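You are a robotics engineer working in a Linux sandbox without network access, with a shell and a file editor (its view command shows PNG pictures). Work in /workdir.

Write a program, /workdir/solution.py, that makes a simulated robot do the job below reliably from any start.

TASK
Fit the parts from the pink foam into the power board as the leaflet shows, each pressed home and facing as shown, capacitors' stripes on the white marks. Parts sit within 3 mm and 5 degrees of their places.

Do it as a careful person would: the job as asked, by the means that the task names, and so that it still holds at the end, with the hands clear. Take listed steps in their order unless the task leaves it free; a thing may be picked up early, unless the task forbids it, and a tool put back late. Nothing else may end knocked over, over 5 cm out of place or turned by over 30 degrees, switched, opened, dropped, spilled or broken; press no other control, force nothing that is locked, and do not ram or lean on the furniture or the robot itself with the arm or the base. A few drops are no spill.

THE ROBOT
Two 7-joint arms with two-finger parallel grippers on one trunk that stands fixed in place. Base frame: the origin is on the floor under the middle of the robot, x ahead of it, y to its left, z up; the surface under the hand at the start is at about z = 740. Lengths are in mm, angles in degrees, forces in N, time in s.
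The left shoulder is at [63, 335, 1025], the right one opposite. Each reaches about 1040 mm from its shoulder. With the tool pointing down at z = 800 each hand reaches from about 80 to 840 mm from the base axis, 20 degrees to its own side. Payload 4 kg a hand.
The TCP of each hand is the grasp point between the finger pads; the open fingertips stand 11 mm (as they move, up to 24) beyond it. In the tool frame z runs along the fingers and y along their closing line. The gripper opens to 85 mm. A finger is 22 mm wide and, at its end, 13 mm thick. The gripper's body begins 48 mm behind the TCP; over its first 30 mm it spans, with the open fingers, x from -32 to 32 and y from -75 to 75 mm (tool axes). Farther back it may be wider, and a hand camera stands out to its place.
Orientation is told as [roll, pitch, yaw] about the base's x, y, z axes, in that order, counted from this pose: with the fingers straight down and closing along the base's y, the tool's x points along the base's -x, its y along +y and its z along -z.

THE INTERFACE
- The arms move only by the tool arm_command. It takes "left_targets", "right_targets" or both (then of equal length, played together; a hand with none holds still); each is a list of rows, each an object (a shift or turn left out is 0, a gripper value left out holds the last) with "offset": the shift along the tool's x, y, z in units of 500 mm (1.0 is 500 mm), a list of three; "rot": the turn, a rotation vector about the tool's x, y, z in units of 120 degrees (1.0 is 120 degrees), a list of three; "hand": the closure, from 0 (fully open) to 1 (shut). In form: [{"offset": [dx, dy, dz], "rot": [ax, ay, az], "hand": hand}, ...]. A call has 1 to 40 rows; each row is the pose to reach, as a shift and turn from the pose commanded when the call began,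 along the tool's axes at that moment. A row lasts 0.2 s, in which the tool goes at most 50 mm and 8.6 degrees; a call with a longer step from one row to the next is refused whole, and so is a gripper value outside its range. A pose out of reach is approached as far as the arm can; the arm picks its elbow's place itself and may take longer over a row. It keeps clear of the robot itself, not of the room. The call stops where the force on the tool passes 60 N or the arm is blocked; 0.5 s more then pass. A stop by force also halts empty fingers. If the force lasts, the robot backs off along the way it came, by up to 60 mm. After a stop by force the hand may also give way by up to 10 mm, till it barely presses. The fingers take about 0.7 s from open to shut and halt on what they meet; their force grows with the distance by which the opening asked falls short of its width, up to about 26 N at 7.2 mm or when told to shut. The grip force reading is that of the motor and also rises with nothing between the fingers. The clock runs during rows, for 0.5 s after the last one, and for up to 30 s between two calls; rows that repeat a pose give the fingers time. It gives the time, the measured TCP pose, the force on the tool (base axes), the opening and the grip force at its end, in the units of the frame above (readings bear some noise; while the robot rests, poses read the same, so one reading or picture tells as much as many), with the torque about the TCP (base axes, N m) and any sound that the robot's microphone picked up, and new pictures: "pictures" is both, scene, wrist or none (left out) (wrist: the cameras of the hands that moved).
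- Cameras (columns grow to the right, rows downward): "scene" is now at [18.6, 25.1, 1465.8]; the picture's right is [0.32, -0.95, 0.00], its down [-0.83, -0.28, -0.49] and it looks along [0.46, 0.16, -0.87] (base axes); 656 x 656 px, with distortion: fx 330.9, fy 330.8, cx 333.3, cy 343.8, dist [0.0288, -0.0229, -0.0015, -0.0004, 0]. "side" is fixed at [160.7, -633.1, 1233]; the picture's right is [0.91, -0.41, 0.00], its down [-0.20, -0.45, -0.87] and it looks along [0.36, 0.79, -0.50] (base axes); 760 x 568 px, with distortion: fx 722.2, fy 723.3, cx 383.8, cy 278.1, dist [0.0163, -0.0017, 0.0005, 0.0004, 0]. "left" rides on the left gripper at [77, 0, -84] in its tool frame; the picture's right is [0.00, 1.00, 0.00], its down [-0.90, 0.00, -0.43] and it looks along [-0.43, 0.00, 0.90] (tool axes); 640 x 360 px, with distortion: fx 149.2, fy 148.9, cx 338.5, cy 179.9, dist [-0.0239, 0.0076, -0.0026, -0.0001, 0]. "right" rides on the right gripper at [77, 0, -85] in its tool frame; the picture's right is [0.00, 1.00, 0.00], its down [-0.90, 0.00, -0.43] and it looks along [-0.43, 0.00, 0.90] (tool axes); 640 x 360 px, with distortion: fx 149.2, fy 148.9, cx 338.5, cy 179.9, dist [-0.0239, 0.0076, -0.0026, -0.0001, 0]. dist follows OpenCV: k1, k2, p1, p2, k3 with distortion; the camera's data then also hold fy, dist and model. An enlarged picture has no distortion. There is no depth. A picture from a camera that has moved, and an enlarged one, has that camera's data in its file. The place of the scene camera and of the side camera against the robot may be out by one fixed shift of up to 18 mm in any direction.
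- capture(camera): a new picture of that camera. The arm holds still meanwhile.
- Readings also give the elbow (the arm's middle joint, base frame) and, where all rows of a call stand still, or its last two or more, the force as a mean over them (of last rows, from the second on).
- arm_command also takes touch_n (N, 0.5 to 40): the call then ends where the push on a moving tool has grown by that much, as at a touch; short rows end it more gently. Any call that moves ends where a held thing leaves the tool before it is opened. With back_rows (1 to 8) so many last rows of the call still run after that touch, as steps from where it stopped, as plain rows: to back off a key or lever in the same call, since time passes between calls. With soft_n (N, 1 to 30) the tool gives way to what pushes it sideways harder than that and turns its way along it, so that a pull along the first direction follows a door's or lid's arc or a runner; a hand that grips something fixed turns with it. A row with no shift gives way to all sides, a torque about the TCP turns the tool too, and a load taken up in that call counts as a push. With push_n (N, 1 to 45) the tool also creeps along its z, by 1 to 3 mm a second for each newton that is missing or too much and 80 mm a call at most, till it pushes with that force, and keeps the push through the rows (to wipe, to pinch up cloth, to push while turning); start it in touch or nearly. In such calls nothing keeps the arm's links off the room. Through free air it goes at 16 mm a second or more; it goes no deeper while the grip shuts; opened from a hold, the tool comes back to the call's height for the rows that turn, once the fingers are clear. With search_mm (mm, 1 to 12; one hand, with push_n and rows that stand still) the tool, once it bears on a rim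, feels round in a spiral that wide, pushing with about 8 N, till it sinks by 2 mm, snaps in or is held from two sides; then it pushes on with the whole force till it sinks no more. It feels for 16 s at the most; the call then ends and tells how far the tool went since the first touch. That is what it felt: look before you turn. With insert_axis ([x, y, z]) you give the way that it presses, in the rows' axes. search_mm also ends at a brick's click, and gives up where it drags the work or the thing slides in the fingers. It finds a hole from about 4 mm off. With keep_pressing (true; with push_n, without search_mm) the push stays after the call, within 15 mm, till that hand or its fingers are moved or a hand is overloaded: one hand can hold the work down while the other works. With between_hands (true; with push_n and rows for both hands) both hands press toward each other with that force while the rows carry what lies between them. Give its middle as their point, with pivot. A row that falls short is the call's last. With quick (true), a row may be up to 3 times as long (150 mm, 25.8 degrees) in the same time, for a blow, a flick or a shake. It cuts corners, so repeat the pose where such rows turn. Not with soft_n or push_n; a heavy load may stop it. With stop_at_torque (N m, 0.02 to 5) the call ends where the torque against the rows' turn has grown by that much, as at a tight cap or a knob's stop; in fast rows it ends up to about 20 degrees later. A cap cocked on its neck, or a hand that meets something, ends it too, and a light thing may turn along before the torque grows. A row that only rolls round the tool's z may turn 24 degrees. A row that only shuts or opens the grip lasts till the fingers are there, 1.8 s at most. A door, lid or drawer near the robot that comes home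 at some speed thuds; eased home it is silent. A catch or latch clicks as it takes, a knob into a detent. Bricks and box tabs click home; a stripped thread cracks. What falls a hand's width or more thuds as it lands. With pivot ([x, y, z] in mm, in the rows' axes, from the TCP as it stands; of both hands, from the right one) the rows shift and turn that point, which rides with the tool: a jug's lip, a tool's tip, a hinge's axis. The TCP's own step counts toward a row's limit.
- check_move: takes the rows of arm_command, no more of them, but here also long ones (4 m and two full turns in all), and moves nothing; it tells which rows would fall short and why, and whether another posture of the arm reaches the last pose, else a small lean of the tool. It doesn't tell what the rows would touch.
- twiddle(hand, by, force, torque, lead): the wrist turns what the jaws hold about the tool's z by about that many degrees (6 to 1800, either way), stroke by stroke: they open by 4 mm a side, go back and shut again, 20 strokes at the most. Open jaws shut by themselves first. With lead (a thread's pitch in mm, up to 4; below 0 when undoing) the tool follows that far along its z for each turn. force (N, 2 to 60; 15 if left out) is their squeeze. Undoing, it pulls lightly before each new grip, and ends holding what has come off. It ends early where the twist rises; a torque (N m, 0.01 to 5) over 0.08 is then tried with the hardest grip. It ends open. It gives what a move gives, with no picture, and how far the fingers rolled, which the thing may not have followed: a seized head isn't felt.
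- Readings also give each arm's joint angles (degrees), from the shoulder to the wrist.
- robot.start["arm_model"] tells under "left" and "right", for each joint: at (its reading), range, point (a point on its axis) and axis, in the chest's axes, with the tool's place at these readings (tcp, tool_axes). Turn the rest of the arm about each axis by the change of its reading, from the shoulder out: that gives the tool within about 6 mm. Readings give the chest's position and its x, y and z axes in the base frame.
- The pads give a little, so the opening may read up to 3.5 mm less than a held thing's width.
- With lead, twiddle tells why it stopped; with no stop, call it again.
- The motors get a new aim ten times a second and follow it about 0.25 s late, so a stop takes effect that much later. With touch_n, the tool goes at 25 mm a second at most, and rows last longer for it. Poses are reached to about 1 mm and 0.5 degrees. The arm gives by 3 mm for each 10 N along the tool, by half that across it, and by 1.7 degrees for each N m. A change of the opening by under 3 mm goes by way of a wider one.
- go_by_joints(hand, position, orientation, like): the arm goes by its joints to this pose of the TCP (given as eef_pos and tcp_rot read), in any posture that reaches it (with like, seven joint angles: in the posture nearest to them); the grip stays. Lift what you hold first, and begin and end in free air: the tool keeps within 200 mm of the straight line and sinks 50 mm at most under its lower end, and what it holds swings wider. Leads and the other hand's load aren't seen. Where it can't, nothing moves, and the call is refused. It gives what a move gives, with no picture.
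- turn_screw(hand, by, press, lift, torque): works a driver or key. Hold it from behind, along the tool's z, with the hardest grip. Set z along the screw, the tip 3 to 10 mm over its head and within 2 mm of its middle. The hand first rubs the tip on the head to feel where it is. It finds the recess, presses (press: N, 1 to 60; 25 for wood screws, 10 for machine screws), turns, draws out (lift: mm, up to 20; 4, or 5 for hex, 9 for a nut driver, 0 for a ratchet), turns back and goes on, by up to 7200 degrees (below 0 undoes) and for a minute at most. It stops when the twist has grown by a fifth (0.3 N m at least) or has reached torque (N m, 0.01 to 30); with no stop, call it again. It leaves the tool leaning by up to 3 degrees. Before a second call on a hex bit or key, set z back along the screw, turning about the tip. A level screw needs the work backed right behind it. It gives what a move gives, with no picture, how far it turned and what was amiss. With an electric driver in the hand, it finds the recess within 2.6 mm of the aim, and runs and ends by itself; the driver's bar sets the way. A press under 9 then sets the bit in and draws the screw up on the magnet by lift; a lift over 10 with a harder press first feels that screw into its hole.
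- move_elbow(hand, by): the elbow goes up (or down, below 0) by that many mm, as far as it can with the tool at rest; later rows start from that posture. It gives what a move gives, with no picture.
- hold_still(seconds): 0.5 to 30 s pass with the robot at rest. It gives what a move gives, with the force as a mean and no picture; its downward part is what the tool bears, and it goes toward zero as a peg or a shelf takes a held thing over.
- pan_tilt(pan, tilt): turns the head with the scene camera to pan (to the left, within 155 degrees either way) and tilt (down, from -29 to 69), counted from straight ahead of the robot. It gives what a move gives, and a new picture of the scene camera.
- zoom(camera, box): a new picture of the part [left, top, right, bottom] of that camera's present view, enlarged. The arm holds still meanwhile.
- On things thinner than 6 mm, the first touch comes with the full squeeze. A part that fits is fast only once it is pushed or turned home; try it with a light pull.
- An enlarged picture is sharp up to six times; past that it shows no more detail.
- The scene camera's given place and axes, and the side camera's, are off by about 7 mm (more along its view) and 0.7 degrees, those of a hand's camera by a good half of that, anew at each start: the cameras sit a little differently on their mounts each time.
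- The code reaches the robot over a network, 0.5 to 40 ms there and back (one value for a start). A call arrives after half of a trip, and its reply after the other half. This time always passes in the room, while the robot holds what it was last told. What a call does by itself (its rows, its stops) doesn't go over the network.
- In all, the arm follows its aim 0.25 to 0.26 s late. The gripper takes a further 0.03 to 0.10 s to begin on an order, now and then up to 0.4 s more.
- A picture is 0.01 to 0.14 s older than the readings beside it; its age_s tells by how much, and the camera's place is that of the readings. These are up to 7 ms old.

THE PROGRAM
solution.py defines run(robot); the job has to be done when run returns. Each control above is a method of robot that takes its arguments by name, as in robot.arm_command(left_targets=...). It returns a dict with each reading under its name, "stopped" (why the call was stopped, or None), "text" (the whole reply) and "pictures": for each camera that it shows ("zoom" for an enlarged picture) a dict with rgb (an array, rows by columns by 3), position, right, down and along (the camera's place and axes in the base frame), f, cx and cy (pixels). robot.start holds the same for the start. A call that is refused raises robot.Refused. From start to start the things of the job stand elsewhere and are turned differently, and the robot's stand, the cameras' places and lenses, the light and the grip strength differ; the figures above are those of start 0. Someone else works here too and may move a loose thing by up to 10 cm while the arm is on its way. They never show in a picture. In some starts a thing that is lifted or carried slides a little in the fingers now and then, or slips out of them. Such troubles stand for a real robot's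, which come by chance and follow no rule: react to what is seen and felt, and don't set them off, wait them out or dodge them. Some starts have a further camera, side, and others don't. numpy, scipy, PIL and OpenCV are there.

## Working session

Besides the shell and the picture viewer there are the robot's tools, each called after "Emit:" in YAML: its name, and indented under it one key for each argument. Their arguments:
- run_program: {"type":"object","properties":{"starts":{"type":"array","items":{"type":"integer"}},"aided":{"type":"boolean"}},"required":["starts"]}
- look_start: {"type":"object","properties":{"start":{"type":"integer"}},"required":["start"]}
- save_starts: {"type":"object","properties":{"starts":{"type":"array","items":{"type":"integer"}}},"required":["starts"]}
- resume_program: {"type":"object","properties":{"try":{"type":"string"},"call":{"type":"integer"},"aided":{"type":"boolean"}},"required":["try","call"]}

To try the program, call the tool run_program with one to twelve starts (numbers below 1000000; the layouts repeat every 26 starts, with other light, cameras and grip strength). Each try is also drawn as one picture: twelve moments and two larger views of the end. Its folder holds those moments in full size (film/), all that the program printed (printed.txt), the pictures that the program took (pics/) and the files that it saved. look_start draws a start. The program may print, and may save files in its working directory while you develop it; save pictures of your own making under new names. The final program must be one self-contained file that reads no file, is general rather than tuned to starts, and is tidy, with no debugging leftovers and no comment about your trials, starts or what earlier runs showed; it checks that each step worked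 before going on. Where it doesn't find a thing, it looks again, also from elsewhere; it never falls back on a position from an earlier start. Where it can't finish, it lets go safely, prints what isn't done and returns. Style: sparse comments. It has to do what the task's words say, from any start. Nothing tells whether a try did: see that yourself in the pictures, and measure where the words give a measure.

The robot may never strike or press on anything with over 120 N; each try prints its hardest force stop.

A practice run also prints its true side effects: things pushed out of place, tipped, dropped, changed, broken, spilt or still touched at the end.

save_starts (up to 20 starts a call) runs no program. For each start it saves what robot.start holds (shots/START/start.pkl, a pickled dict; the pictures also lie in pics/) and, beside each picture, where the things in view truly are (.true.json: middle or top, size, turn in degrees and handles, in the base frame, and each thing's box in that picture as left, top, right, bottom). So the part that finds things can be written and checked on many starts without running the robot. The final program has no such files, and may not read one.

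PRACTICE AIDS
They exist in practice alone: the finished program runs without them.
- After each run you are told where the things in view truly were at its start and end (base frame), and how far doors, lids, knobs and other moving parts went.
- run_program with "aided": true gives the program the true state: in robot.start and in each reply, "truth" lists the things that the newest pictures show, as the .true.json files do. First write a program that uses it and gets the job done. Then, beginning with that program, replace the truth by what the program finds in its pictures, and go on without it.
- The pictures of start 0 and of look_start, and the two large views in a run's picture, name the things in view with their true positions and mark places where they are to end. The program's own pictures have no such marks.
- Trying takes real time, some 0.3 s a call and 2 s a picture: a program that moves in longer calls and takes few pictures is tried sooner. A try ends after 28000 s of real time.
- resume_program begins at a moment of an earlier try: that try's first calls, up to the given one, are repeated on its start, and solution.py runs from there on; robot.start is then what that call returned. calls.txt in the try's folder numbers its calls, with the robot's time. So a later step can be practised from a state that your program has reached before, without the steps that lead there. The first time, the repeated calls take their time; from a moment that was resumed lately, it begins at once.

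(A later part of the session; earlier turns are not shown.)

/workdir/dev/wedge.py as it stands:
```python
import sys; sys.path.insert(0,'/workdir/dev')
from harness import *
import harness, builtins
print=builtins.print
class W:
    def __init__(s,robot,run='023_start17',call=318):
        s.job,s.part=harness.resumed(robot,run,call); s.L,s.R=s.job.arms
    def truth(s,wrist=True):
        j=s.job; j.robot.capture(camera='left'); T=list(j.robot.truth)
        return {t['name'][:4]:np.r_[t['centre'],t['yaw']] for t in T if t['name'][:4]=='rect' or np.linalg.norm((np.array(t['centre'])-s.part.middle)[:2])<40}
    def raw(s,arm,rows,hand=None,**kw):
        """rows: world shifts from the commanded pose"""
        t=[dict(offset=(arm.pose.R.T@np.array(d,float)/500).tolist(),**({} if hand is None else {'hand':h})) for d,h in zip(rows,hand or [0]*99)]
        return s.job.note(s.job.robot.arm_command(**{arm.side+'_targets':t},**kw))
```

```bash
cd /workdir; ls; wc -l src/*.py; cat solution.py; ls runs | tail -5
```

```text
data
dev
mont.py
pics
runs
shots
solution.py
src
start0
tr.py
tr2.py
   100 src/a_geom.py
   192 src/b_view.py
   196 src/b_z_models.py
   337 src/c_fit.py
   327 src/c_world.py
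   298 src/d_arm.py
   149 src/e_grasp.py
   656 src/f_job.py
  2255 total
import sys; sys.path.insert(0,'/workdir/dev')
from wedge import *
def run(robot):
    s=int(os.getcwd().split('start')[-1]); call=int(open('/tmp/call%d'%s).read())
    w=W(robot,'034_start%d'%s,call); job,L,R=w.job,w.L,w.R
    def show(*a):
        t=w.truth(); c,b=t['main'],t['rect']
        print(*a,L.pose.p,'w',L.width,'%.0f R %.0f'%(L.force,R.force),c,'rel',turn(Z,-b[3]-90)@(c-b)[:3],c[3]-b[3])
    show('start'); job.pry(L,w.part); show('pried')
    for k in range(3):
        job.play(L,[L.aim.moved(3*Z)],touch_n=20); show(round(job.pull(L,w.part),2))
033_start17
034_start17
034_start43
034_start69
035_start43
```

```bash
cd /workdir; cat src/f_job.py
```

```text
# ---------------------------------------------------------------- the job

SURVEY = {'right': [(40, -250), (-140, -250), (-140, -20), (40, -20)], 'left': [(40, 200), (-140, 200), (-40, 450)]}
CALIBRATION = [(0, 0, 230, 0), (0, -25, 190, 90), (60, 22, 220, -50), (120, 0, 230, 0), (180, 20, 220, -50),
               (90, -25, 190, 90)]
INSPECTION = [(60, 75, 75), (60, -75, 75), (0, 0, 70)]
SLACK = 0.45


class Job(Body):
    def __init__(self, robot):
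        super().__init__(robot)
        self.doubted, self.stubborn, self.troubles = set(), set(), 0

    def ranked(self, options):
        """Options by their cost. After troubles they are shuffled a little, so that a failure is not repeated."""
        options = sorted(options, key=lambda option: option[0])
        ranks = np.arange(len(options)) + 2 * self.troubles * RANDOM.random(len(options))
        return [options[k][1:] for k in np.argsort(ranks)]

    # Finding things

    def find_foam(self, picture):
        for pan, tilt in ((0, 60), (25, 55), (-25, 55), (0, 40), (0, 68)):
            foam = picture and find_face([View(picture, Lens())], pinkish, self.bench.table + FOAM_RISE)
            if foam:
                return foam
            for arm in self.arms:
                self.park(arm)
            picture = self.robot.pan_tilt(pan=pan, tilt=tilt)['pictures']['scene']
        raise Trouble('the pink foam was not found')

    def vantage(self, arm, eye, yaw=0, pitch=0):
        """Brings a camera to a place, or as near as the arm gets."""
        pose = upright(np.zeros(3), yaw, pitch)
        inward, skyline = unit((arm.chain.shoulder - eye) * [1, 1, 0]), self.bench.skyline()
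        for pull, more in itertools.product(range(0, 300, 30), (0, 15, -15)):
            goal = Pose(R=turn(Z, more) @ pose.R)
            goal.p = eye + pull * inward - goal.R @ arm.mount.p
            if self.bench.headroom(goal(self.outline(arm)), skyline) > 0:
                rows, _ = self.path(arm, goal)
                if rows:
                    self.play(arm, rows, 85)
                    return True
        return False

    def circle(self, arm, centre, stands):
        self.park(self.other(arm))
        views = [self.look(arm, centre, 2.6) for yaw, pitch, height, back in stands
                 if self.vantage(arm, centre + height * Z - back * turn(Z, arm.sign * yaw) @ X, arm.sign * yaw, pitch)]
        if not views:
            raise Trouble(f'the {arm.side} camera found no place to look from')
        return views

    def overview(self, shift):
        views = []
        for arm in (self.right, self.left):
            self.park(self.other(arm))
            for place in SURVEY[arm.side]:
                if self.vantage(arm, self.bench.foam.p + (*place, 300 - FOAM_RISE) + shift):
                    views.append(self.look_wide(arm))
        return views

    def prepare(self, first):
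        """Finds the foam and the board, calibrates the cameras on their holes and finds the parts."""
        bench = self.bench
        bench.foam, bench.foam_size = self.find_foam(first and self.robot.start['pictures']['scene'])
        views = self.overview(np.zeros(3) if first else RANDOM.uniform((-60, -60, 0), (40, 150, 40)))
        board = find_face(views, orange, bench.table + BOARD_RISE)
        if not board:
            raise Trouble('the board was not found')
        bench.set_board(board[0])
        close = {}
        for arm, face, ground in ((self.left, bench.board, printed_board), (self.right, bench.foam, pinkish)):
            close[arm] = self.circle(arm, face.p, CALIBRATION)
            face.p[2] = calibrate(close[arm] + [view for view in views if view.lens is arm.lens], face.p, ground)
        bench.table = (bench.foam.p[2] - FOAM_RISE + bench.board.p[2] - BOARD_RISE) / 2
        bench.place_board(close[self.left], 180)
        self.take_stock(views)

    def take_stock(self, views):
        bench = self.bench
        bench.foam, bench.foam_size = find_face(views, pinkish, bench.foam.p[2]) or (bench.foam, bench.foam_size)
        bench.set_board(bench.board)
        survey = Survey(bench, views)
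        survey.map_obstacles()
        survey.find_parts()
        survey.map_obstacles()

    def search_again(self):
        """Looks over the whole bench anew, from somewhat elsewhere."""
        bench, views = self.bench, self.overview(RANDOM.uniform((-40, -60, -50), (20, 60, 0)))
        seen, size = find_face(views, orange, bench.board.p[2]) or (bench.board, BOARD_SIZE)
        twist = wrap(2 * heading(bench.board.R.T @ seen.R[:, np.argmax(size)])) / 2
        moved = np.allclose(sorted(size), sorted(BOARD_SIZE), atol=12) and \
            (abs(twist) > 2 or np.linalg.norm(seen.p - bench.board.p) > 4)
        if moved:
            bench.board = Pose(seen.p, turn(Z, twist) @ bench.board.R)
        self.take_stock(views)
        if moved:
            bench.place_board(self.circle(self.left, bench.board.p, CALIBRATION[::2]), 6)

    def inspect(self, part, preferred):
        """Looks at a loose part from near by, and improves its pose and those of its neighbours."""
        spot, skyline, points = part.middle, self.bench.skyline(), hand_points(60)
        for arm, tilt, yaw in self.ranked((abs(tilt) + abs(yaw) / 20 + 25 * (arm is not preferred), arm, tilt, yaw)
                                          for arm in self.arms for tilt in (0, 20, -20, 35) for yaw in range(-180, 180, 30)):
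            R = turn(unit(np.cross(spot - arm.chain.shoulder, Z)), tilt) @ turn(Z, yaw) @ levelled(arm.aim).R
            poses = [Pose(spot - R @ offset, R) for offset in INSPECTION]
            lacks = [max(-self.bench.headroom(pose(points), skyline), 0) for pose in poses]
            poses = [pose.moved(lack * Z) for pose, lack in zip(poses, lacks)]
            if max(lacks) < 45 and all(arm.reaches(pose, 225) for pose in poses):
                rows, q = self.path(arm, poses[0], points=points)
                if rows and arm.route(poses[1:], poses[0], q)[0]:
                    break
        else:
            self.forget(part, 'is out of reach')
        self.park(self.other(arm))
        views = []
        for pose in poses:
            self.travel(arm, pose, 60)
            views.append(self.look(arm, spot))
        self.raise_elbow(arm)
        self.recognise(part, views)

    def forget(self, part, why):
        self.bench.phantoms.append((part.kind, part.middle))
        self.bench.loose.remove(part)
        raise Lost(f'the {part.kind.name} {why}')

    def recognise(self, part, views):
        bench, kind = self.bench, part.kind
        for other in bench.loose:
            if other is not part and np.linalg.norm(other.middle - part.middle) < kind.radius + other.kind.radius + 25:
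                sights = bench.sights(other.kind, views, other.middle, without=other)
                if len(sights) > 1:
                    pose, score = refine(other.kind, sights, other.pose)
                    other.pose = pose if score > 0.15 else other.pose
        centre, best = part.middle, (0,)
        for spot in [centre] + [centre + turn(Z, a) @ (14 * X) for a in range(0, 360, 60)]:
            sights = bench.sights(kind, views, spot, without=part)
            if sights and best[0] < 0.25:
                guesses = [refine(kind, sights, pose) for pose in (part.pose, bench.search(kind, sights, spot))]
                pose, score, _ = settle(kind, sights, max(guesses, key=lambda guess: guess[1])[0])
                score *= bench.rests(Part(kind, pose)) ** 2
                if score > best[0] and not any(Part(kind, pose).overlaps(o) for o in bench.parts if o is not part and o.kind is kind):
                    best = score, pose
        if best[0] < 0.15:
            self.forget(part, 'is not where it was seen')
        part.score, part.pose = best[0], bench.unsunk(kind, best[1])

    # Planning

    def takers(self, index):
        """The arms that can seat a part in a slot, with how awkward that is."""
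        spot = self.bench.slot(index).p
        return {arm: arm.strain(spot) + (arm is self.right) / 2 for arm in self.arms
                if arm.reaches(upright(spot + 30 * Z, 0)) and arm.reaches(upright(spot + 90 * Z, 0))}

    def plan(self, part, index=None):
        """The best grasp that an arm can make, or None. Without a slot, the part is only to be moved."""
        takers = {} if index is None else self.takers(index)
        hands = {'fit': takers, 'give': {self.other(arm): cost for arm, cost in takers.items()},
                 'move': {arm: arm.strain(part.middle) / 10 for arm in self.arms}}
        plugged, inward = self.bench.plugged(part), (self.bench.foam.p - part.middle)[1]
        clumsy = lambda arm, R: plugged * (4 * (arm.sign * inward > 50) +
                                           6 * (part.kind in self.stubborn) * abs(R[:, 1] @ part.pose.R[:, 0]))
        options = [(cost + more + clumsy(arm, R) + 0.2 * self.troubles * RANDOM.random(), role, arm, R)
                   for R in orientations(part) for role, cost in roles(part, R)
                   for arm, more in hands[role].items() if arm.reaches(Pose(part.middle, R).along(-HOVER * Z))]
        obstacles, relief, best = self.bench.obstacles(part), self.bench.relief(part), None
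        for cost, role, arm, R in sorted(options, key=lambda option: option[0]):
            if best and cost >= best.cost:
                break
            poor, *place = place_fingers(part, R, role, obstacles)
            if place and self.bench.headroom(place[0](hand_points(place[2], np.s_[9:])), relief) > 8:
                cost += poor + 2.5 * sum(gap < 8 and twist < 20 for gap, twist in map(place[0].gap, part.failed))
                grasp = Grasp(arm, role, part, *place, cost)
                if (not best or cost < best.cost) and self.feasible(grasp, index):
                    best = grasp
        return best

    def feasible(self, grasp, index):
        arm = grasp.arm
        rows, q = self.path(arm, grasp.hover, points=hand_points(max(grasp.opening, arm.width)))
        if rows and arm.route([grasp.pose, grasp.pose.moved((HOVER - 10) * Z)], grasp.hover, q)[0]:
            return grasp.role != 'fit' or bool(self.seat_poses(arm, index, grasp.hold, grasp.opening, grasp.hover, q))
        return False

    def seat_poses(self, arm, index, hold, opening, start=None, q=None):
        """The poses of a hand that seat its part, the best first. An upright hand has room over any slot."""
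        bench, found = self.bench, []
        for spin in (0,) if SLOTS[index][0].faces else (0, 180):
            goal = bench.slot(index) @ Pose(R=turn(Z, spin)) @ hold.inv()
            points = goal(hand_points(opening, step=4))
            if bench.headroom(points, bench.relief(unknown=angle(goal.R[:, 2], -Z) > 12)) > 0:
                rows, end = self.path(arm, goal.moved(HOVER * Z), start, q)
                if rows and arm.route([goal], rows[-1], end)[0]:
                    cramped = bench.headroom(points, bench.relief()) < 0
                    found.append((len(rows) + max(abs(end[6]) - 150, 0) * 3 + 30 * cramped, goal))
        return [goal for _, goal in sorted(found, key=lambda item: item[0])]

    def first_reached(self, arm, options, allowed=lambda goal: True):
        """Of some poses with their costs, the cheapest that an arm can come down to."""
        other = self.other(arm)
        for goal, in self.ranked(options):
            if arm.reaches(goal) and arm.reaches(goal.along(-HOVER * Z)) and allowed(goal):
                rows, q = self.path(arm, goal.moved(HOVER * Z), beside=other.aim)
                if rows and arm.route([goal], rows[-1], q)[0] and \
                        cdist(arm.chain.links(q), other.chain.links(other.q)).min() > 120:
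                    return goal
        return None

    def stations(self):
        """Turns of the two hands' common frame over the foam, with the place where they meet."""
        places = itertools.product((15, 0, 30, -15), (-15, -70, 40))
        return self.ranked((k, turn(Y, lean), self.bench.foam.p + shift * X) for k, (lean, shift) in enumerate(places))

    def clearance(self, centre, clouds):
        """How far a meeting of the hands must be raised."""
        return max(-self.bench.headroom(np.vstack(clouds), self.bench.skyline()), self.bench.table + 70 - centre[2]) + 5

    # Handling

    def pick(self, grasp):
        arm, part, bench = grasp.arm, grasp.part, self.bench
        self.park(self.other(arm))
        self.travel(arm, grasp.hover, grasp.opening)
        sights = bench.sights(part.kind, [self.look(arm, part.middle)], part.middle, without=part)
        if not sights or refine(part.kind, sights, part.pose, (0.7, 0.7, 0.7, 2, 2, 2), bands=(1.4, 0.8))[1] < 0.3 * part.score:
            part.failed.append(grasp.pose)
            raise Trouble(f'the {part.kind.name} has moved')
        goal = grasp.pose
        part.failed.append(goal)
        depth = fingertip(grasp.width) - grasp.hold(part.kind.skin)[:, 2].min()
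        self.line(arm, goal.along(-(depth + 5) * Z))
        self.trim(arm, goal.along(-(depth + 5) * Z), 0.7)
        short = self.creep(arm, goal)
        if short > 2.5:
            raise Trouble(f'a finger met something beside the {part.kind.name}')
        if short:
            self.line(arm, arm.aim.along(-0.7 * Z))
        else:
            self.trim(arm, goal, 0.7)
        hold = arm.pose.inv() @ part.pose
        self.grip(arm, 0)
        if abs(arm.width - grasp.width + 0.5) > 2.5:
            self.grip(arm, grasp.opening)
            raise Trouble(f'the fingers did not close on the {part.kind.name} as planned')
        self.loosen(arm, part)
        bench.loose.remove(part)
        arm.load, arm.hold = part, seated(part.kind, hold, arm.width)
        self.line(arm, Pose(arm.aim.p * [1, 1, 0] + (goal.p[2] + HOVER - 10) * Z, arm.aim.R))

    def pull(self, arm, part):
        """How much more than a part's weight a hand bears."""
        return -self.note(self.robot.hold_still(seconds=2))[arm.side + '_mean force'][2] - part.kind.weight

    def loosen(self, arm, part):
        """Lifts a gripped part a little. If it clings, the other hand holds the foam while a steady pull draws it out."""
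        start, way, helper = arm.aim, part.pose.R[:, 2], self.other(arm)
        if not self.bench.plugged(part):
            self.line(arm, start.moved(6 * Z), step=3)
            if self.pull(arm, part) < SLACK:
                return
            self.line(arm, start, step=3)
            way = Z
        way_back, strength = self.hold_foam(helper, part.middle)
        if part.kind in self.stubborn:
            self.pry(arm, part)
        self.stubborn.add(part.kind)
        slides, rise = 0, np.inf
        for _ in range(120):
            pull = self.pull(arm, part)
            before, rise = rise, (arm.pose.p - start.p) @ way
            slides += pull > SLACK and rise > before + 2
            if slides > 1 or rise > (PIN + 2 if pull < SLACK else PIN + 8):
                break
< truncated lines 281-361 >
..., goal.moved(-4 * Z), 3)
        self.line(arm, arm.aim.moved(0.6 * Z))
        part.pose, part.failed, arm.load = arm.pose @ hold, [], None
        bench.loose.append(part)
        self.line(arm, arm.aim, arm.width + 4)
        self.grip(arm, arm.width + 10)
        self.line(arm, arm.aim.along(-HOVER * Z))

    def drag(self, part):
        """Draws a part that no grasp can take into the open."""
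        options = [(cost + 10 * sum(gap < 8 and twist < 20 for gap, twist in map(start.gap, part.failed)), start)
                   for cost, start in drags(self.bench, part)]
        for arm in sorted(self.arms, key=lambda arm: arm.strain(part.middle)):
            self.park(self.other(arm))
            start = self.first_reached(arm, options)
            if start:
                break
        else:
            raise Trouble(f'the {part.kind.name} can be neither gripped nor drawn')
        part.failed.append(start)
        self.travel(arm, start.moved(HOVER * Z), 0)
        self.line(arm, start.moved(8 * Z))
        self.trim(arm, start.moved(8 * Z), 0.7)
        self.creep(arm, start.moved(-3 * Z), 2.5)
        self.line(arm, arm.aim.along(STROKE * Y), step=3, push_n=3)
        part.pose = part.pose.moved(0.7 * STROKE * start.R[:, 1])
        self.line(arm, arm.aim.moved(HOVER * Z))

    def measure(self, arm, trust):
        """Fits the pose of the load in the hand, from both hands' cameras, with some trust in what is known of it."""
        kind, pose = arm.load.kind, arm.pose @ arm.hold
        centre = pose(kind.middle)
        sights = [Sight(self.look(eye, centre, 5), kind, centre) for eye in self.arms]
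        axes = np.c_[np.cross(arm.pose.R[:, 1], pose.R[:, 2]), arm.pose.R[:, 1], pose.R[:, 2]]
        spread, options = np.array([2.5, 0.5, 2.5, 1, 6, 1]), dict(trust=trust, axes=axes, least_shown=0.4)
        spread[3::2] = (2, 10) if kind.rolls else (1, 1)
        fit = settle(kind, sights, pose, False, spread=spread, **options)
        if fit[1] < 0.2:
            fit = max(fit, settle(kind, sights, pose, True, spread=2 * spread, **options), key=lambda fit: fit[1])
        if fit[1] < 0.1:
            raise Trouble(f'the {kind.name} was not recognised in the hand')
        arm.hold = arm.pose.inv() @ fit[0]

    def meeting(self, giver, index):
        """Poses of both hands for a hand-over, and the side of the taker's camera."""
        taker, kind, hold = self.other(giver), giver.load.kind, giver.hold
        apart = angle(hold.R[:, 2], -Z)
        for (lean, centre), share in itertools.product(self.stations(), (0.5, 0.35, 0.65)):
            R = lean @ turn(X, taker.sign * share * apart) @ upright(centre, taker.sign * 90).R
            give = Pose(centre - R @ hold(kind.middle), R)
            for side in (1, -1):
                take, width = taking(kind, give @ hold, give.R[:, 1], side)
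                rise = self.clearance(centre, [give(self.outline(giver)), take(hand_points(width + 10))]) * Z
                ready = take.moved(rise).along(-HOVER * Z)
                rows, q = self.path(taker, ready, points=hand_points(60), beside=give.moved(rise))
                if rows and taker.chain.room(q) > 12 and self.can_stand(giver, give.moved(rise)) and \
                        self.seat_poses(taker, index, take.inv() @ give @ hold, width + 6, ready, q):
                    return give.moved(rise), ready, side
        raise Trouble(f'there is no way to hand the {kind.name} over')

    def can_stand(self, arm, pose, beside=None):
        rows, q = self.path(arm, pose, points=self.outline(arm, 0 if arm.load else 60), beside=beside)
        return bool(rows) and arm.chain.room(q) > 12

    def hand_over(self, giver, index):
        taker, part = self.other(giver), giver.load
        give, ready, side = self.meeting(giver, index)
        self.travel(giver, give)
        self.travel(taker, ready, 60)
        self.measure(giver, 0.03)
        pose = giver.pose @ giver.hold
        take, width = taking(part.kind, pose, giver.pose.R[:, 1], side)
        pads = pose.inv()(giver.pose([(x, 0, fingertip(giver.width)) for x in (-PAD, PAD)]))
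        free = part.kind.height - pads[:, 2].max()
        if free < 5 or angle(pose.R[:, 2], -giver.pose.R[:, 2]) < 70:
            raise Trouble(f'the {part.kind.name} sits badly in the hand')
        take = take.along(min(free - part.kind.lip + 0.3, 0) * Z)
        near = take.along(-(part.kind.lip + 3) * Z)
        self.line(taker, near, width + 10)
        self.trim(taker, near, 0.7)
        if self.creep(taker, take) > 2:
            raise Trouble(f'the taking hand met something beside the {part.kind.name}')
        self.trim(taker, take, 0.5)
        self.grip(taker, 0)
        if abs(taker.width - width + 0.5) > 2.5:
            self.grip(taker, width + 10)
            raise Trouble(f'the taking hand did not close on the {part.kind.name} as planned')
        taker.load, taker.hold, giver.load = part, seated(part.kind, taker.pose.inv() @ pose, taker.width), None
        self.grip(giver, giver.width + 14)
        self.line(giver, giver.aim.along(-HOVER * Z))
        self.grip(giver, 60)

    def present(self, arm):
        """Shows a hand's load to the other hand's camera."""
        other, kind, hold = self.other(arm), arm.load.kind, arm.hold
        self.park(other)
        for (lean, centre), yaw in itertools.product(self.stations(), (180, 0)):
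            R = lean @ turn(X, -45 * arm.sign) @ upright(centre, yaw).R
            show = Pose(centre - R @ hold(kind.middle), R)
            R = lean @ turn(X, 45 * arm.sign) @ upright(centre, 90 * arm.sign).R
            watch = Pose(centre, R).along((8, 0, -45 - kind.radius))
            rise = self.clearance(centre, [show(self.outline(arm)), watch(hand_points(60))]) * Z
            if self.can_stand(arm, show.moved(rise)) and self.can_stand(other, watch.moved(rise), show.moved(rise)):
                self.travel(arm, show.moved(rise))
                return self.travel(other, watch.moved(rise), 60)
        raise Trouble(f'there is no way to show the {kind.name} to the other hand')

    def check_holes(self, index, view):
        """Shifts the board to where its empty holes are seen. Tells whether they were."""
        bench, spot = self.bench, self.bench.slot(index).p
        holes = bench.board(bench.empty_holes())
        dots = view.on_level(find_dots(view, spot, printed_board), spot[2])
        shift, count = best_shift(holes[np.linalg.norm(holes - spot, axis=1) < 60, :2], dots[:, :2], 3, 0.8)
        if count >= 2:
            bench.set_board(bench.board.moved((*shift, 0)))
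        return count >= 2

    def insert(self, arm, index):
        """Sets the load's pins in their holes and pushes. Tells whether the part went in."""
        bench, kind = self.bench, arm.load.kind
        self.line(arm, arm.aim.along(-25 * Z))
        if arm is self.right:
            self.park(self.left)
        goals = self.seat_poses(arm, index, arm.hold, arm.width + 6)
        if not goals:
            self.park(arm)
            goals = self.seat_poses(arm, index, arm.hold, arm.width + 6)
        if not goals:
            raise Trouble(f'there is no way to seat the {kind.name}')
        seat = bench.board.inv() @ goals[0]
        hover, aside = goals[0].moved(HOVER * Z), 25 + kind.radius / 2
        stands = (hover.moved(levelled(hover).R @ shift) for shift in ((-aside, 0, -5), (0, aside, -5), (0, -aside, -5), (0, 0, -60)))
        self.travel(arm, next((stand for stand in stands if self.path(arm, stand)[0]), hover))
        if not self.check_holes(index, self.look(arm, bench.slot(index).p, 3)) and index not in self.doubted:
            self.doubted.add(index)
            raise Lost(f'the holes for the {kind.name} are not where they were seen')
        goal = bench.board @ seat
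        self.travel(arm, goal.moved(HOVER * Z))
        self.line(arm, goal.moved((PIN + 12) * Z))
        if self.creep(arm, goal.moved((PIN + 2.5) * Z)) < 1.5:
            self.trim(arm, goal.moved((PIN + 2.5) * Z), 0.3)
            reply = self.play(arm, [arm.aim] * 3, push_n=15, search_mm=3, insert_axis=(-arm.aim.R[2]).tolist())
            miss = arm.pose.p - goal.p
            if np.linalg.norm(miss[:2]) < 3.5 and miss[2] < (4 if 'snap' in reply['text'] else 1.5):
                return True
        self.line(arm, arm.aim.moved(HOVER * Z), step=10)
        return False

    def press(self, arm, index):
        """Lets go of the part, presses it home and checks how it stands."""
        bench, part = self.bench, arm.load
        kind, slot, arm.load = part.kind, bench.slot(index), None
        part.pose, bench.fitted[index] = slot, part
        self.grip(arm, arm.width + 6)
        self.line(arm, arm.aim.along(-22 * Z))
        top = Pose(slot((0, 0, kind.height + fingertip(0))), levelled(arm.aim).R)
        self.line(arm, top.moved(9 * Z), 0)
        self.grip(arm, 0)
        self.creep(arm, top.moved(-9 * Z), 12)
        proud = arm.pose.p[2] - top.p[2]
        self.line(arm, top.moved(HOVER * Z), 60)
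        if not -4.5 < proud < 1.8 or kind.faces and self.faces_wrong(arm, part):
            bench.loose.append(bench.fitted.pop(index))
            raise Trouble(f'the {kind.name} does not sit as it should')

    def faces_wrong(self, arm, part):
        """Whether two looks agree that a fitted part is turned the wrong way round."""
        views = []
        for shift in (0, -50):
            self.line(arm, arm.aim.along(shift * X))
            views.append(self.look(arm, part.middle, 5))
            sights = self.bench.sights(part.kind, views, part.middle, without=part)
            pose, _, margin = settle(part.kind, sights, part.pose, False, 0.02, (1, 1, 1, 1, 1, 3), part.pose.R)
            if differ(part.kind, pose, part.pose) < 90 or margin < 0.01:
                return False
        part.pose = pose
        return True

    # The order of the work

    def choose(self, index):
        """The part to handle next for a slot: one that is in the way there, else one that belongs there."""
        bench, kind = self.bench, SLOTS[index][0]
        room = bench.slot(index)(kind.skin[::5])
        parts = [part for part in bench.loose if part.hull.distance(room).min() < 14] or \
            [part for part in bench.loose if part.kind is kind]
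        if not parts:
            raise Lost(f'no {kind.name} was found')
        return min(parts, key=lambda part: 0.3 * len(part.failed) - part.score)

    def fetch(self, index):
        """One try at bringing a part, held by its top, before both cameras. Gives the arm that holds it, if any."""
        for part in [part for part in self.bench.loose if not part.score]:
            self.inspect(part, min(self.arms, key=lambda arm: arm.strain(part.middle)))
        part, takers = self.choose(index), self.takers(index)
        if not takers:
            raise Lost('the board is out of reach')
        if len(part.failed) > 4:
            self.forget(part, 'could not be taken')
        taker = min(takers, key=takers.get)
        self.inspect(part, taker if part.pose.R[2, 2] > 0.8 else self.other(taker))
        grasp = self.plan(part, index if part.kind is SLOTS[index][0] else None) or self.make_room(part)
        if grasp is None:
            return self.drag(part)
        self.pick(grasp)
        if grasp.role == 'move':
            return self.put_down(grasp.arm)
        if grasp.role == 'give':
            self.hand_over(grasp.arm, index)
            return self.other(grasp.arm)
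        self.present(grasp.arm)
        return grasp.arm

    def make_room(self, part):
        """A grasp that takes a neighbour of the part away, or None."""
        gap = lambda other: part.hull.distance(other.pose(other.kind.skin[::5])).min()
        for other in sorted((other for other in self.bench.loose if other is not part and gap(other) < 16), key=gap):
            if len(other.failed) < 2 and self.plan(other):
                self.inspect(other, self.right)
                return self.plan(other)
        return None

    def fit(self, index):
        arm = self.fetch(index)
        for trust in (0.06, 0.01, 0) if arm else ():
            self.measure(arm, trust)
            if self.insert(arm, index):
                self.press(arm, index)
                self.troubles = 0
                return
            self.present(arm)
        if arm:
            raise Trouble(f'the {SLOTS[index][0].name} did not go into its holes')

    def let_go(self):
        """Backs the hands off, and lays down what they hold."""
        skyline, together = self.bench.skyline(), np.linalg.norm(self.left.aim.p - self.right.aim.p) < 130
        for arm in sorted(self.arms, key=lambda arm: arm.load is not None):
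            if not arm.load:
                self.grip(arm, max(arm.opening, arm.width + 6))
            if together or self.bench.headroom(arm.aim(self.outline(arm)), skyline) < 0:
                self.line(arm, arm.aim.along(-HOVER * Z), touch_n=25)
        for arm in self.arms:
            if arm.load:
                self.put_down(arm)

    def finish_step(self, indices):
        """Fits the parts of one step of the leaflet, and clears up after each trouble."""
        troubled = lost = False
        for _ in range(20 + 5 * len(indices)):
            left = [index for index in indices if index not in self.bench.fitted]
            if not left:
                return
            try:
                if troubled:
                    self.let_go()
                if lost:
                    self.search_again()
                troubled = lost = False
                self.fit(left[self.troubles // 4 % len(left)])
            except (Trouble, self.robot.Refused) as trouble:
                print('trying again:', trouble)
                self.troubles, troubled = self.troubles + 1, True
                lost = lost or isinstance(trouble, Lost) or self.troubles % 3 == 0
        raise Trouble('a step of the leaflet could not be finished')

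    def work(self):
        for attempt in range(4):
            try:
                self.prepare(attempt == 0)
                break
            except (Trouble, self.robot.Refused) as trouble:
                print('looking again:', trouble)
        else:
            raise Trouble('the things of the job were not found')
        for indices in ORDER:
            self.finish_step(indices)

    def stand_back(self):
        for action in (self.let_go, lambda: self.park(self.left), lambda: self.park(self.right)):
            try:
                action()
            except (Trouble, self.robot.Refused) as trouble:
                print('while standing back:', trouble)


def run(robot):
    job = Job(robot)
    try:
        job.work()
    except Trouble as trouble:
        print('stopped:', trouble)
    finally:
        job.stand_back()
    missing = [kind.name for index, (kind, _) in enumerate(SLOTS) if index not in job.bench.fitted]
    print('not fitted: ' + ', '.join(missing) if missing else 'all parts are fitted')
```

```bash
cd /workdir; sed -n 256,365p src/f_job.py
```

```text
    def pull(self, arm, part):
        """How much more than a part's weight a hand bears."""
        return -self.note(self.robot.hold_still(seconds=2))[arm.side + '_mean force'][2] - part.kind.weight

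    def loosen(self, arm, part):
        """Lifts a gripped part a little. If it clings, the other hand holds the foam while a steady pull draws it out."""
        start, way, helper = arm.aim, part.pose.R[:, 2], self.other(arm)
        if not self.bench.plugged(part):
            self.line(arm, start.moved(6 * Z), step=3)
            if self.pull(arm, part) < SLACK:
                return
            self.line(arm, start, step=3)
            way = Z
        way_back, strength = self.hold_foam(helper, part.middle)
        if part.kind in self.stubborn:
            self.pry(arm, part)
        self.stubborn.add(part.kind)
        slides, rise = 0, np.inf
        for _ in range(120):
            pull = self.pull(arm, part)
            before, rise = rise, (arm.pose.p - start.p) @ way
            slides += pull > SLACK and rise > before + 2
            if slides > 1 or rise > (PIN + 2 if pull < SLACK else PIN + 8):
                break
            self.play(arm, [arm.aim.moved(way * (3 if pull < SLACK else np.clip(0.4 * (strength - pull), -1, 2.5)))])
        if pull > SLACK:
            self.grip(arm, arm.width + 6)
            raise Trouble(f'the {part.kind.name} sticks fast')
        self.stubborn.remove(part.kind)
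        if way_back:
            self.line(helper, way_back[0])
            self.play(helper, way_back)

    def pry(self, arm, part):
        """Tips a gripped part over a bottom edge, step by step as it follows. That draws pins that no pull can."""
        start, width, relief = arm.aim, arm.width, self.bench.relief(part)
        points = hand_points(width)

        def tipped(lean):
            edge = part.pose.p + np.sign(lean) * width / 2 * start.R[:, 1]
            return start.turned(turn(start.R[:, 0], lean), edge).moved(-4 * Z)

        def room(pose):
            gaps = self.bench.headroom(pose(points), relief) + 15, hand_gap(pose(points), self.other(arm).aim, 0)
            return min(gaps) if arm.route([pose])[0] else 0

        most = max(25, -25, key=lambda lean: room(tipped(lean)))
        for lean in np.linspace(0, most, 6)[1:] if room(tipped(most)) > 8 else ():
            self.line(arm, tipped(lean), step=2, touch_n=25)
            for _ in range(5):
                self.note(self.robot.hold_still(seconds=2))
                if arm.width < width + 1:
                    break
            if arm.force > 30 or arm.width < width - 2:
                break
        self.line(arm, arm.aim.moved((arm.pose.p - arm.aim.p)[2] * Z), step=2, touch_n=40)

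    def hold_foam(self, arm, spot):
        """Presses the foam down with shut fingers. Gives the hand's way back, and how hard one may pull at a spot."""
        bench, picker, options = self.bench, self.other(arm), []
        half, points, relief = bench.foam_size / 2, hand_points(0), cv2.dilate(bench.relief(), disc(3))

        def lever(place):
            near, far = (half + np.outer((-1, 1), bench.foam.inv()(point)[:2]) for point in (spot, place))
            return (near / far).max()

        def free(goal):
            return bench.headroom(goal(points), relief) > -0.5 and \
                min(hand_gap(goal(points) + rise * Z, picker.aim, picker.width) for rise in (-14, 0, HOVER)) > 15

        places = bench.foam([(*(half - 16) * (u, v), 0) for u in np.linspace(-1, 1, 13) for v in np.linspace(-1, 1, 9)])
        for (side, tilt), yaw in itertools.product(((0, 40), (45, 35), (-45, 35), (0, 15)), (0, 90, -90)):
            touch = Pose(R=turn(Z, 90 * arm.sign + side) @ turn(Y, tilt) @ upright(spot, yaw).R).along(-fingertip(0) * Z)
            touch = touch.moved(-touch(points)[:, 2].min() * Z)
            options += [(lever(place) + abs(side) / 100 + abs(yaw) / 300, touch.moved(place))
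                        for place in places if lever(place) < 6]
        self.grip(arm, 0)
        goal = self.first_reached(arm, options, free)
        if goal is None:
            return None, 1
        way_back = self.travel(arm, goal.moved(HOVER * Z))
        self.line(arm, goal.moved(8 * Z))
        self.creep(arm, goal.moved(-6 * Z))
        self.line(arm, arm.aim.moved(-7 * Z), step=3, touch_n=35)
        return way_back, min(1 + 0.8 * arm.force / lever(goal(fingertip(0) * Z)), 8)

    def put_down(self, arm):
        """Lays the load on a free spot."""
        bench, part, hold = self.bench, arm.load, arm.hold
        self.park(self.other(arm))
        down, points, relief, options = resting(part.kind, hold), self.outline(arm), bench.relief(), []
        level = np.degrees(np.arctan2(down[0], down[2]))
        for (cost, spot), pitch, yaw in itertools.product(bench.free_spots(arm.chain.shoulder),
                                                          np.linspace(0, np.clip(level, -45, 45), 5), range(-180, 180, 30)):
            R = turn(Z, yaw) @ levelled(arm.aim).R @ turn(Y, -pitch)
            goal = Pose(spot - R @ hold(part.kind.middle), R)
            goal = goal.moved(-bench.headroom(goal(points), relief) * Z)
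            drop = goal(hold(part.kind.skin))[:, 2].min() - spot[2]
            options.append((cost / 4 + drop + abs(pitch - level) / 4 + abs(yaw) / 90, goal))
        goal = self.first_reached(arm, options)
        if goal is None:
            raise Trouble(f'there is no place to put the {part.kind.name} down')
        self.travel(arm, goal.moved(HOVER * Z))
        self.line(arm, goal.moved(8 * Z))
        self.creep(arm, goal.moved(-4 * Z), 3)
        self.line(arm, arm.aim.moved(0.6 * Z))
        part.pose, part.failed, arm.load = arm.pose @ hold, [], None
        bench.loose.append(part)
        self.line(arm, arm.aim, arm.width + 4)
```

```bash
cd /workdir; cat src/d_arm.py
```

```text
# ---------------------------------------------------------------- arms

HOMES = {'left': (400, 630, 970), 'right': (480, -560, 970)}


class Chain:
    """The kinematics of one arm."""

    def __init__(self, start, side):
        model = start['arm_model'][side]
        chest = Pose(start['chest position'], np.array(start['chest axes']).T)
        self.at = np.array(model['at'])
        self.points = chest(model['point'])
        self.axes = unit(model['axis']) @ chest.R.T
        self.tool = chest @ Pose(model['tcp'], Rotation.from_matrix(np.array(model['tool_axes']).T).as_matrix())
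        self.limits = np.array(model['range'])
        self.limits[3] += 6, 3
        self.limits[5, 0] = 8
        self.limits[6] += 6, -6
        self.shoulder = self.points[1]

    def forward(self, q):
        R, t, points, axes = np.eye(3), np.zeros(3), [], []
        for point, axis, change in zip(self.points, self.axes, q - self.at):
            points.append(R @ point + t)
            axes.append(R @ axis)
            R = R @ turn(axis, change)
            t = points[-1] - R @ point
        return Pose(t, R) @ self.tool, np.array(points), np.array(axes)

    def follow(self, q, goal):
        """The joints after the least motion to the goal, or None."""
        for _ in range(6):
            pose, points, axes = self.forward(q)
            error = np.r_[(goal.p - pose.p) / 300, np.radians(rotvec(goal.R @ pose.R.T))]
            size = np.linalg.norm(error)
            if size < 2e-3:
                return q
            J = np.vstack([np.cross(axes, pose.p - points).T / 300, axes.T])
            step = J.T @ np.linalg.solve(J @ J.T + 1e-4 * np.eye(6), error)
            q = q + np.degrees(step) * min(1, 0.5 / np.abs(step).max())
        return None

    def links(self, q):
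        """Points along the arm, from the shoulder to the hand."""
        pose, points, _ = self.forward(q)
        joints = [*points[1::2], pose.along(-200 * Z).p]
        return np.vstack([np.linspace(a, b, 7) for a, b in zip(joints, joints[1:])])

    def room(self, q):
        """How far the nearest joint is from its end."""
        return min((q - self.limits[:, 0]).min(), (self.limits[:, 1] - q).min())


def between(a, b, extra_turn=0):
    """Row poses from a to b: a straight line, a turn about the vertical and the least tilt."""
    x, y, z, w = Rotation.from_matrix(b.R @ a.R.T).as_quat()
    yaw = wrap(2 * np.degrees(np.arctan2(z, w)))
    tilt = rotvec(turn(Z, -yaw) @ b.R @ a.R.T)
    yaw += extra_turn
    n = max(np.linalg.norm(b.p - a.p) / 45, np.linalg.norm([*tilt[:2], abs(yaw) + abs(tilt[2])]) / 8)
    n = max(int(np.ceil(n)), 1)
    return [Pose(a.p + (b.p - a.p) * t, turn(Z, yaw * t) @ from_rotvec(tilt * t) @ a.R)
            for t in np.arange(1, n + 1) / n]


def lifted(pose, level):
    return pose.moved(max(level - pose.p[2], 0) * Z)


def levelled(pose):
    return Pose(pose.p, align(pose.R[:, 2], -Z) @ pose.R)


def hand_gap(points, pose, opening=60):
    """How far points are from a hand."""
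    boxes, seen = hand_boxes(opening), pose.inv()(points)[:, None]
    return np.maximum(boxes[..., 0] - seen, seen - boxes[..., 1]).max(-1).min()


class Arm:
    def __init__(self, robot, side):
        self.side, self.chain, self.lens = side, Chain(robot.start, side), Lens()
        self.read(robot.start)
        self.aim, self.opening = self.pose, self.width
        self.camera = robot.start['pictures'][side]
        self.mount = self.pose.inv() @ View(self.camera, self.lens).told
        self.sign = 1 if side == 'left' else -1
        self.home = np.array(HOMES[side])
        self.load = self.hold = None

    def read(self, reply):
        R = Rotation.from_euler('xyz', reply[self.side + '_tcp_rot'], degrees=True).as_matrix()
        self.pose = Pose(reply[self.side + '_eef_pos'], R @ TOOL_DOWN)
        self.q = np.array(reply[self.side + '_joint angles'])
        self.width, self.force = reply[self.side + '_width'], np.linalg.norm(reply[self.side + '_ft_force'])

    def reckon(self, goal):
        """The robot's own aim after a move: the goal, but never far from where the hand came to rest."""
        beyond = lambda error, slack: error - unit(error) * min(np.linalg.norm(error), slack)
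        return Pose(goal.p + beyond(self.pose.p - goal.p, 1.5), from_rotvec(beyond(rotvec(self.pose.R @ goal.R.T), 0.3)) @ goal.R)

    def stretch(self, pose, mirror=1):
        """The distance of the wrist from the shoulder, or from the other one."""
        return np.linalg.norm(pose.along(-310 * Z).p - self.chain.shoulder * (1, mirror, 1))

    def reaches(self, pose, gap=165):
        return 250 < self.stretch(pose) < 731 and self.stretch(pose, -1) > gap

    def strain(self, point):
        """How awkward it is to reach straight down to a point."""
        stretch = self.stretch(upright(point + 30 * Z, 0))
        return max(290 - stretch, stretch - 680, 0) / 40

    def route(self, stops, start=None, q=None):
        """Row poses through the stops that keep all joints off their ends, and the last joints."""
        q, start, rows = self.q if q is None else q, start or self.aim, []
        for stop in stops:
            for extra in (0, 360, -360) if self.reaches(stop) and start.gap(stop)[1] > 5 else (0,):
                leg, joints = between(start, stop, extra), q
                for pose in leg:
                    before, joints = joints, self.chain.follow(joints, pose)
                    if joints is None or np.abs(joints - before).max() > 30 or \
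                            self.chain.room(joints) < min(4, self.chain.room(q) - 0.5):
                        break
                else:
                    break
            else:
                return None, None
            rows, q, start = rows + leg + [stop], joints, stop
        return rows, q


class Body:
    """Both arms, and the calls that move them and take their pictures."""

    def __init__(self, robot):
        self.robot, self.bench = robot, Bench()
        self.arms = self.left, self.right = Arm(robot, 'left'), Arm(robot, 'right')

    def note(self, reply):
        for arm in self.arms:
            arm.read(reply)
        return reply

    def play(self, arm, rows, opening=None, **options):
        """Plays row poses. Gives the reply of the last call."""
        if opening is not None:
            arm.opening = min(opening, 85)
        grip = {} if opening is None else {'hand': float(1 - arm.opening / 85)}
        while True:
            steps = list(itertools.takewhile(lambda step: step.gap(Pose())[1] < 165,
                                             (arm.aim.inv() @ pose for pose in rows[:40])))
            targets = [dict(grip, offset=(step.p / 500).tolist(), rot=(rotvec(step.R) / 120).tolist()) for step in steps]
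            reply = self.note(self.robot.arm_command(**{arm.side + '_targets': targets}, **options))
            goal, rows = rows[len(steps) - 1], rows[len(steps):]
            distance, twist = arm.pose.gap(goal)
            hindered = arm.force > 15 or 'out of reach' in reply['text']
            astray = bool(reply['stopped']) or distance > (5 if hindered else 20) or twist > 5
            arm.aim = arm.pose if astray or 'push_n' in options else arm.reckon(goal)
            for holder in self.arms:
                holder.aim = holder.pose if reply['stopped'] else holder.aim
                if holder.load and (holder.width < 3 or f'{holder.side} hand): the held thing left' in reply['text']):
                    self.bench.dropped(holder.load, holder.pose @ holder.hold)
                    holder.load = None
                    raise Trouble('a part slipped out of the fingers')
            if astray and not options:
                raise Trouble(f"the {arm.side} arm was held up: {reply['stopped']}")
            if astray or not rows:
                return reply

    def line(self, arm, goal, opening=None, step=45, **options):
        """Moves straight to the goal in rows of at most step mm."""
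        start, w = arm.aim, rotvec(goal.R @ arm.aim.R.T)
        n = int(np.ceil(max(start.gap(goal)[0] / step, np.linalg.norm(w) / 8, 1)))
        rows = [Pose(start.p + (goal.p - start.p) * t, from_rotvec(w * t) @ start.R) for t in np.arange(1, n + 1) / n]
        return self.play(arm, rows, opening, **options)

    def creep(self, arm, goal, touch=5):
        """Goes slowly to the goal or to a touch. Gives how far short of the goal a touch came, or 0."""
        way = unit(goal.p - arm.aim.p)
        return (goal.p - arm.pose.p) @ way if self.line(arm, goal, step=3, touch_n=touch)['stopped'] else 0

    def trim(self, arm, goal, tolerance=0.4):
        """Takes out what the friction of the joints leaves over."""
        for _ in range(3):
            error = goal.p - arm.pose.p
            if np.linalg.norm(error) < tolerance or arm.force > 5:
                break
            self.play(arm, [arm.aim.moved(0.8 * error)])
        if np.linalg.norm(goal.p - arm.pose.p) > 3.5:
            raise Trouble(f'the {arm.side} hand did not get to its place')

    def grip(self, arm, opening):
        self.play(arm, [arm.aim], opening)

    def outline(self, arm, opening=None):
        """Points on a hand and its load, in the tool's frame."""
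        points = hand_points(max(arm.width, opening or 0))
        return np.vstack([points, arm.hold(arm.load.kind.skin[::15])]) if arm.load else points

    def path(self, arm, goal, start=None, q=None, points=None, beside=None):
        """Rows to the goal that pass low over everything and clear of a hand beside, and the last joints."""
        if not arm.reaches(goal):
            return None, None
        start, q = start or arm.aim, arm.q if q is None else q
        points, skyline = self.outline(arm) if points is None else points, self.bench.skyline()

        def leg(a, b, joints):
            rows, end = arm.route([b], a, joints)
            if rows is None:
                return None, None
            swept = np.array([pose(np.vstack([np.zeros(3), points])) for pose in [a] + rows])
            swept = np.vstack([swept[:-1] * (1 - t) + swept[1:] * t for t in (0, 1 / 3, 2 / 3)])
            lack = (skyline[self.bench.grid.cells(swept)] - swept[..., 2]).max(1)
            if lack.max() <= 0:
                return rows, end
            level = (swept[:, 0, 2] + lack)[lack > 0].max()
            return arm.route([lifted(a, level), lifted(b, level), b], a, joints)

        def clear(rows):
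            gaps = [hand_gap(pose(points), beside) for pose in [start] + rows]
            return min(gaps) > min(gaps[0] - 2, gaps[-1] - 2, 20)

        def drawn_in(pose):
            out = (pose.p - arm.chain.shoulder) * [1, 1, 0]
            near = levelled(pose).moved(unit(out) * np.clip(np.linalg.norm(out), 400, 560) - out)
            return lifted(near, near.p[2] - self.bench.headroom(near(points), skyline))

        behind = goal.along(-90 * Z)
        for stops in ([goal], [drawn_in(goal), goal], [drawn_in(start), drawn_in(goal), goal],
                      [behind, goal], [drawn_in(start), behind, goal]):
            rows, joints = [], q
            for a, b in zip([start] + stops, stops):
                more, joints = leg(a, b, joints)
                if more is None:
                    break
                rows += more
            else:
                if beside is None or clear(rows):
                    return rows, joints
        return None, None

    def travel(self, arm, goal, opening=None):
        """Goes to the goal over everything. Gives the rows that lead back."""
        other, points = self.other(arm), self.outline(arm, opening)
        rows, _ = self.path(arm, goal, points=points, beside=other.aim)
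        if rows is None and not other.load:
            self.park(other)
            rows, _ = self.path(arm, goal, points=points)
        if rows is None:
            raise Trouble(f'the {arm.side} arm found no way')
        back = rows[::-1] + [arm.aim]
        self.play(arm, rows, opening)
        return back

    def raise_elbow(self, arm):
        _, (_, shoulder, _, elbow, _, wrist, _), _ = arm.chain.forward(arm.q)
        if abs((elbow - shoulder) @ unit(np.cross(wrist - shoulder, Z))) > 60:
            self.note(self.robot.move_elbow(hand=arm.side, by=200))

    def park(self, arm):
        if np.linalg.norm(arm.aim.p - arm.home) < 20:
            return
        swing = heading(arm.home - arm.chain.shoulder) - heading(arm.aim.along(-310 * Z).p - arm.chain.shoulder)
        for more in (0, 45, -45, 90, -90):
            goal = Pose(arm.home, turn(Z, swing + more) @ levelled(arm.aim).R)
            rows, _ = self.path(arm, goal, beside=self.other(arm).aim)
            if rows:
                self.play(arm, rows)
                return self.raise_elbow(arm)
        self.line(arm, Pose(arm.aim.p * [1, 1, 0] + 950 * Z, arm.aim.R), touch_n=20)
        self.note(self.robot.go_by_joints(hand=arm.side, position=arm.home.tolist(), orientation=[0, 0, 180],
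                                          like=[-30 * arm.sign, 25, 0, 90, 0, 65, 0]))
        arm.aim = arm.pose

    def other(self, arm):
        return self.right if arm is self.left else self.left

    def covers(self):
        return [solid.placed(arm.pose) for arm in self.arms for solid in hand_solids(arm.width)]

    def enlarge(self, arm, centre, zoom):
        size = np.array(arm.camera['rgb'].shape[1::-1])
        half = size / zoom / 2
        centre = np.clip(np.array([arm.camera['cx'], arm.camera['cy']]) + arm.camera['f'] * np.array(centre), half, size - half)
        box = np.r_[centre - half, centre + half].astype(int).tolist()
        return self.robot.zoom(camera=arm.side, box=box)['pictures']['zoom']

    def look(self, arm, target, zoom=4):
        seen = (arm.pose @ arm.mount).inv()(target)
        return View(self.enlarge(arm, seen[:2] / seen[2], zoom), arm.lens, self.covers())

    def look_wide(self, arm):
        tiles = [self.enlarge(arm, (u, v), 3.2) for v in (-0.75, -0.05) for u in (-0.63, 0.63)]
        return View(stitch(tiles), arm.lens, self.covers())
```

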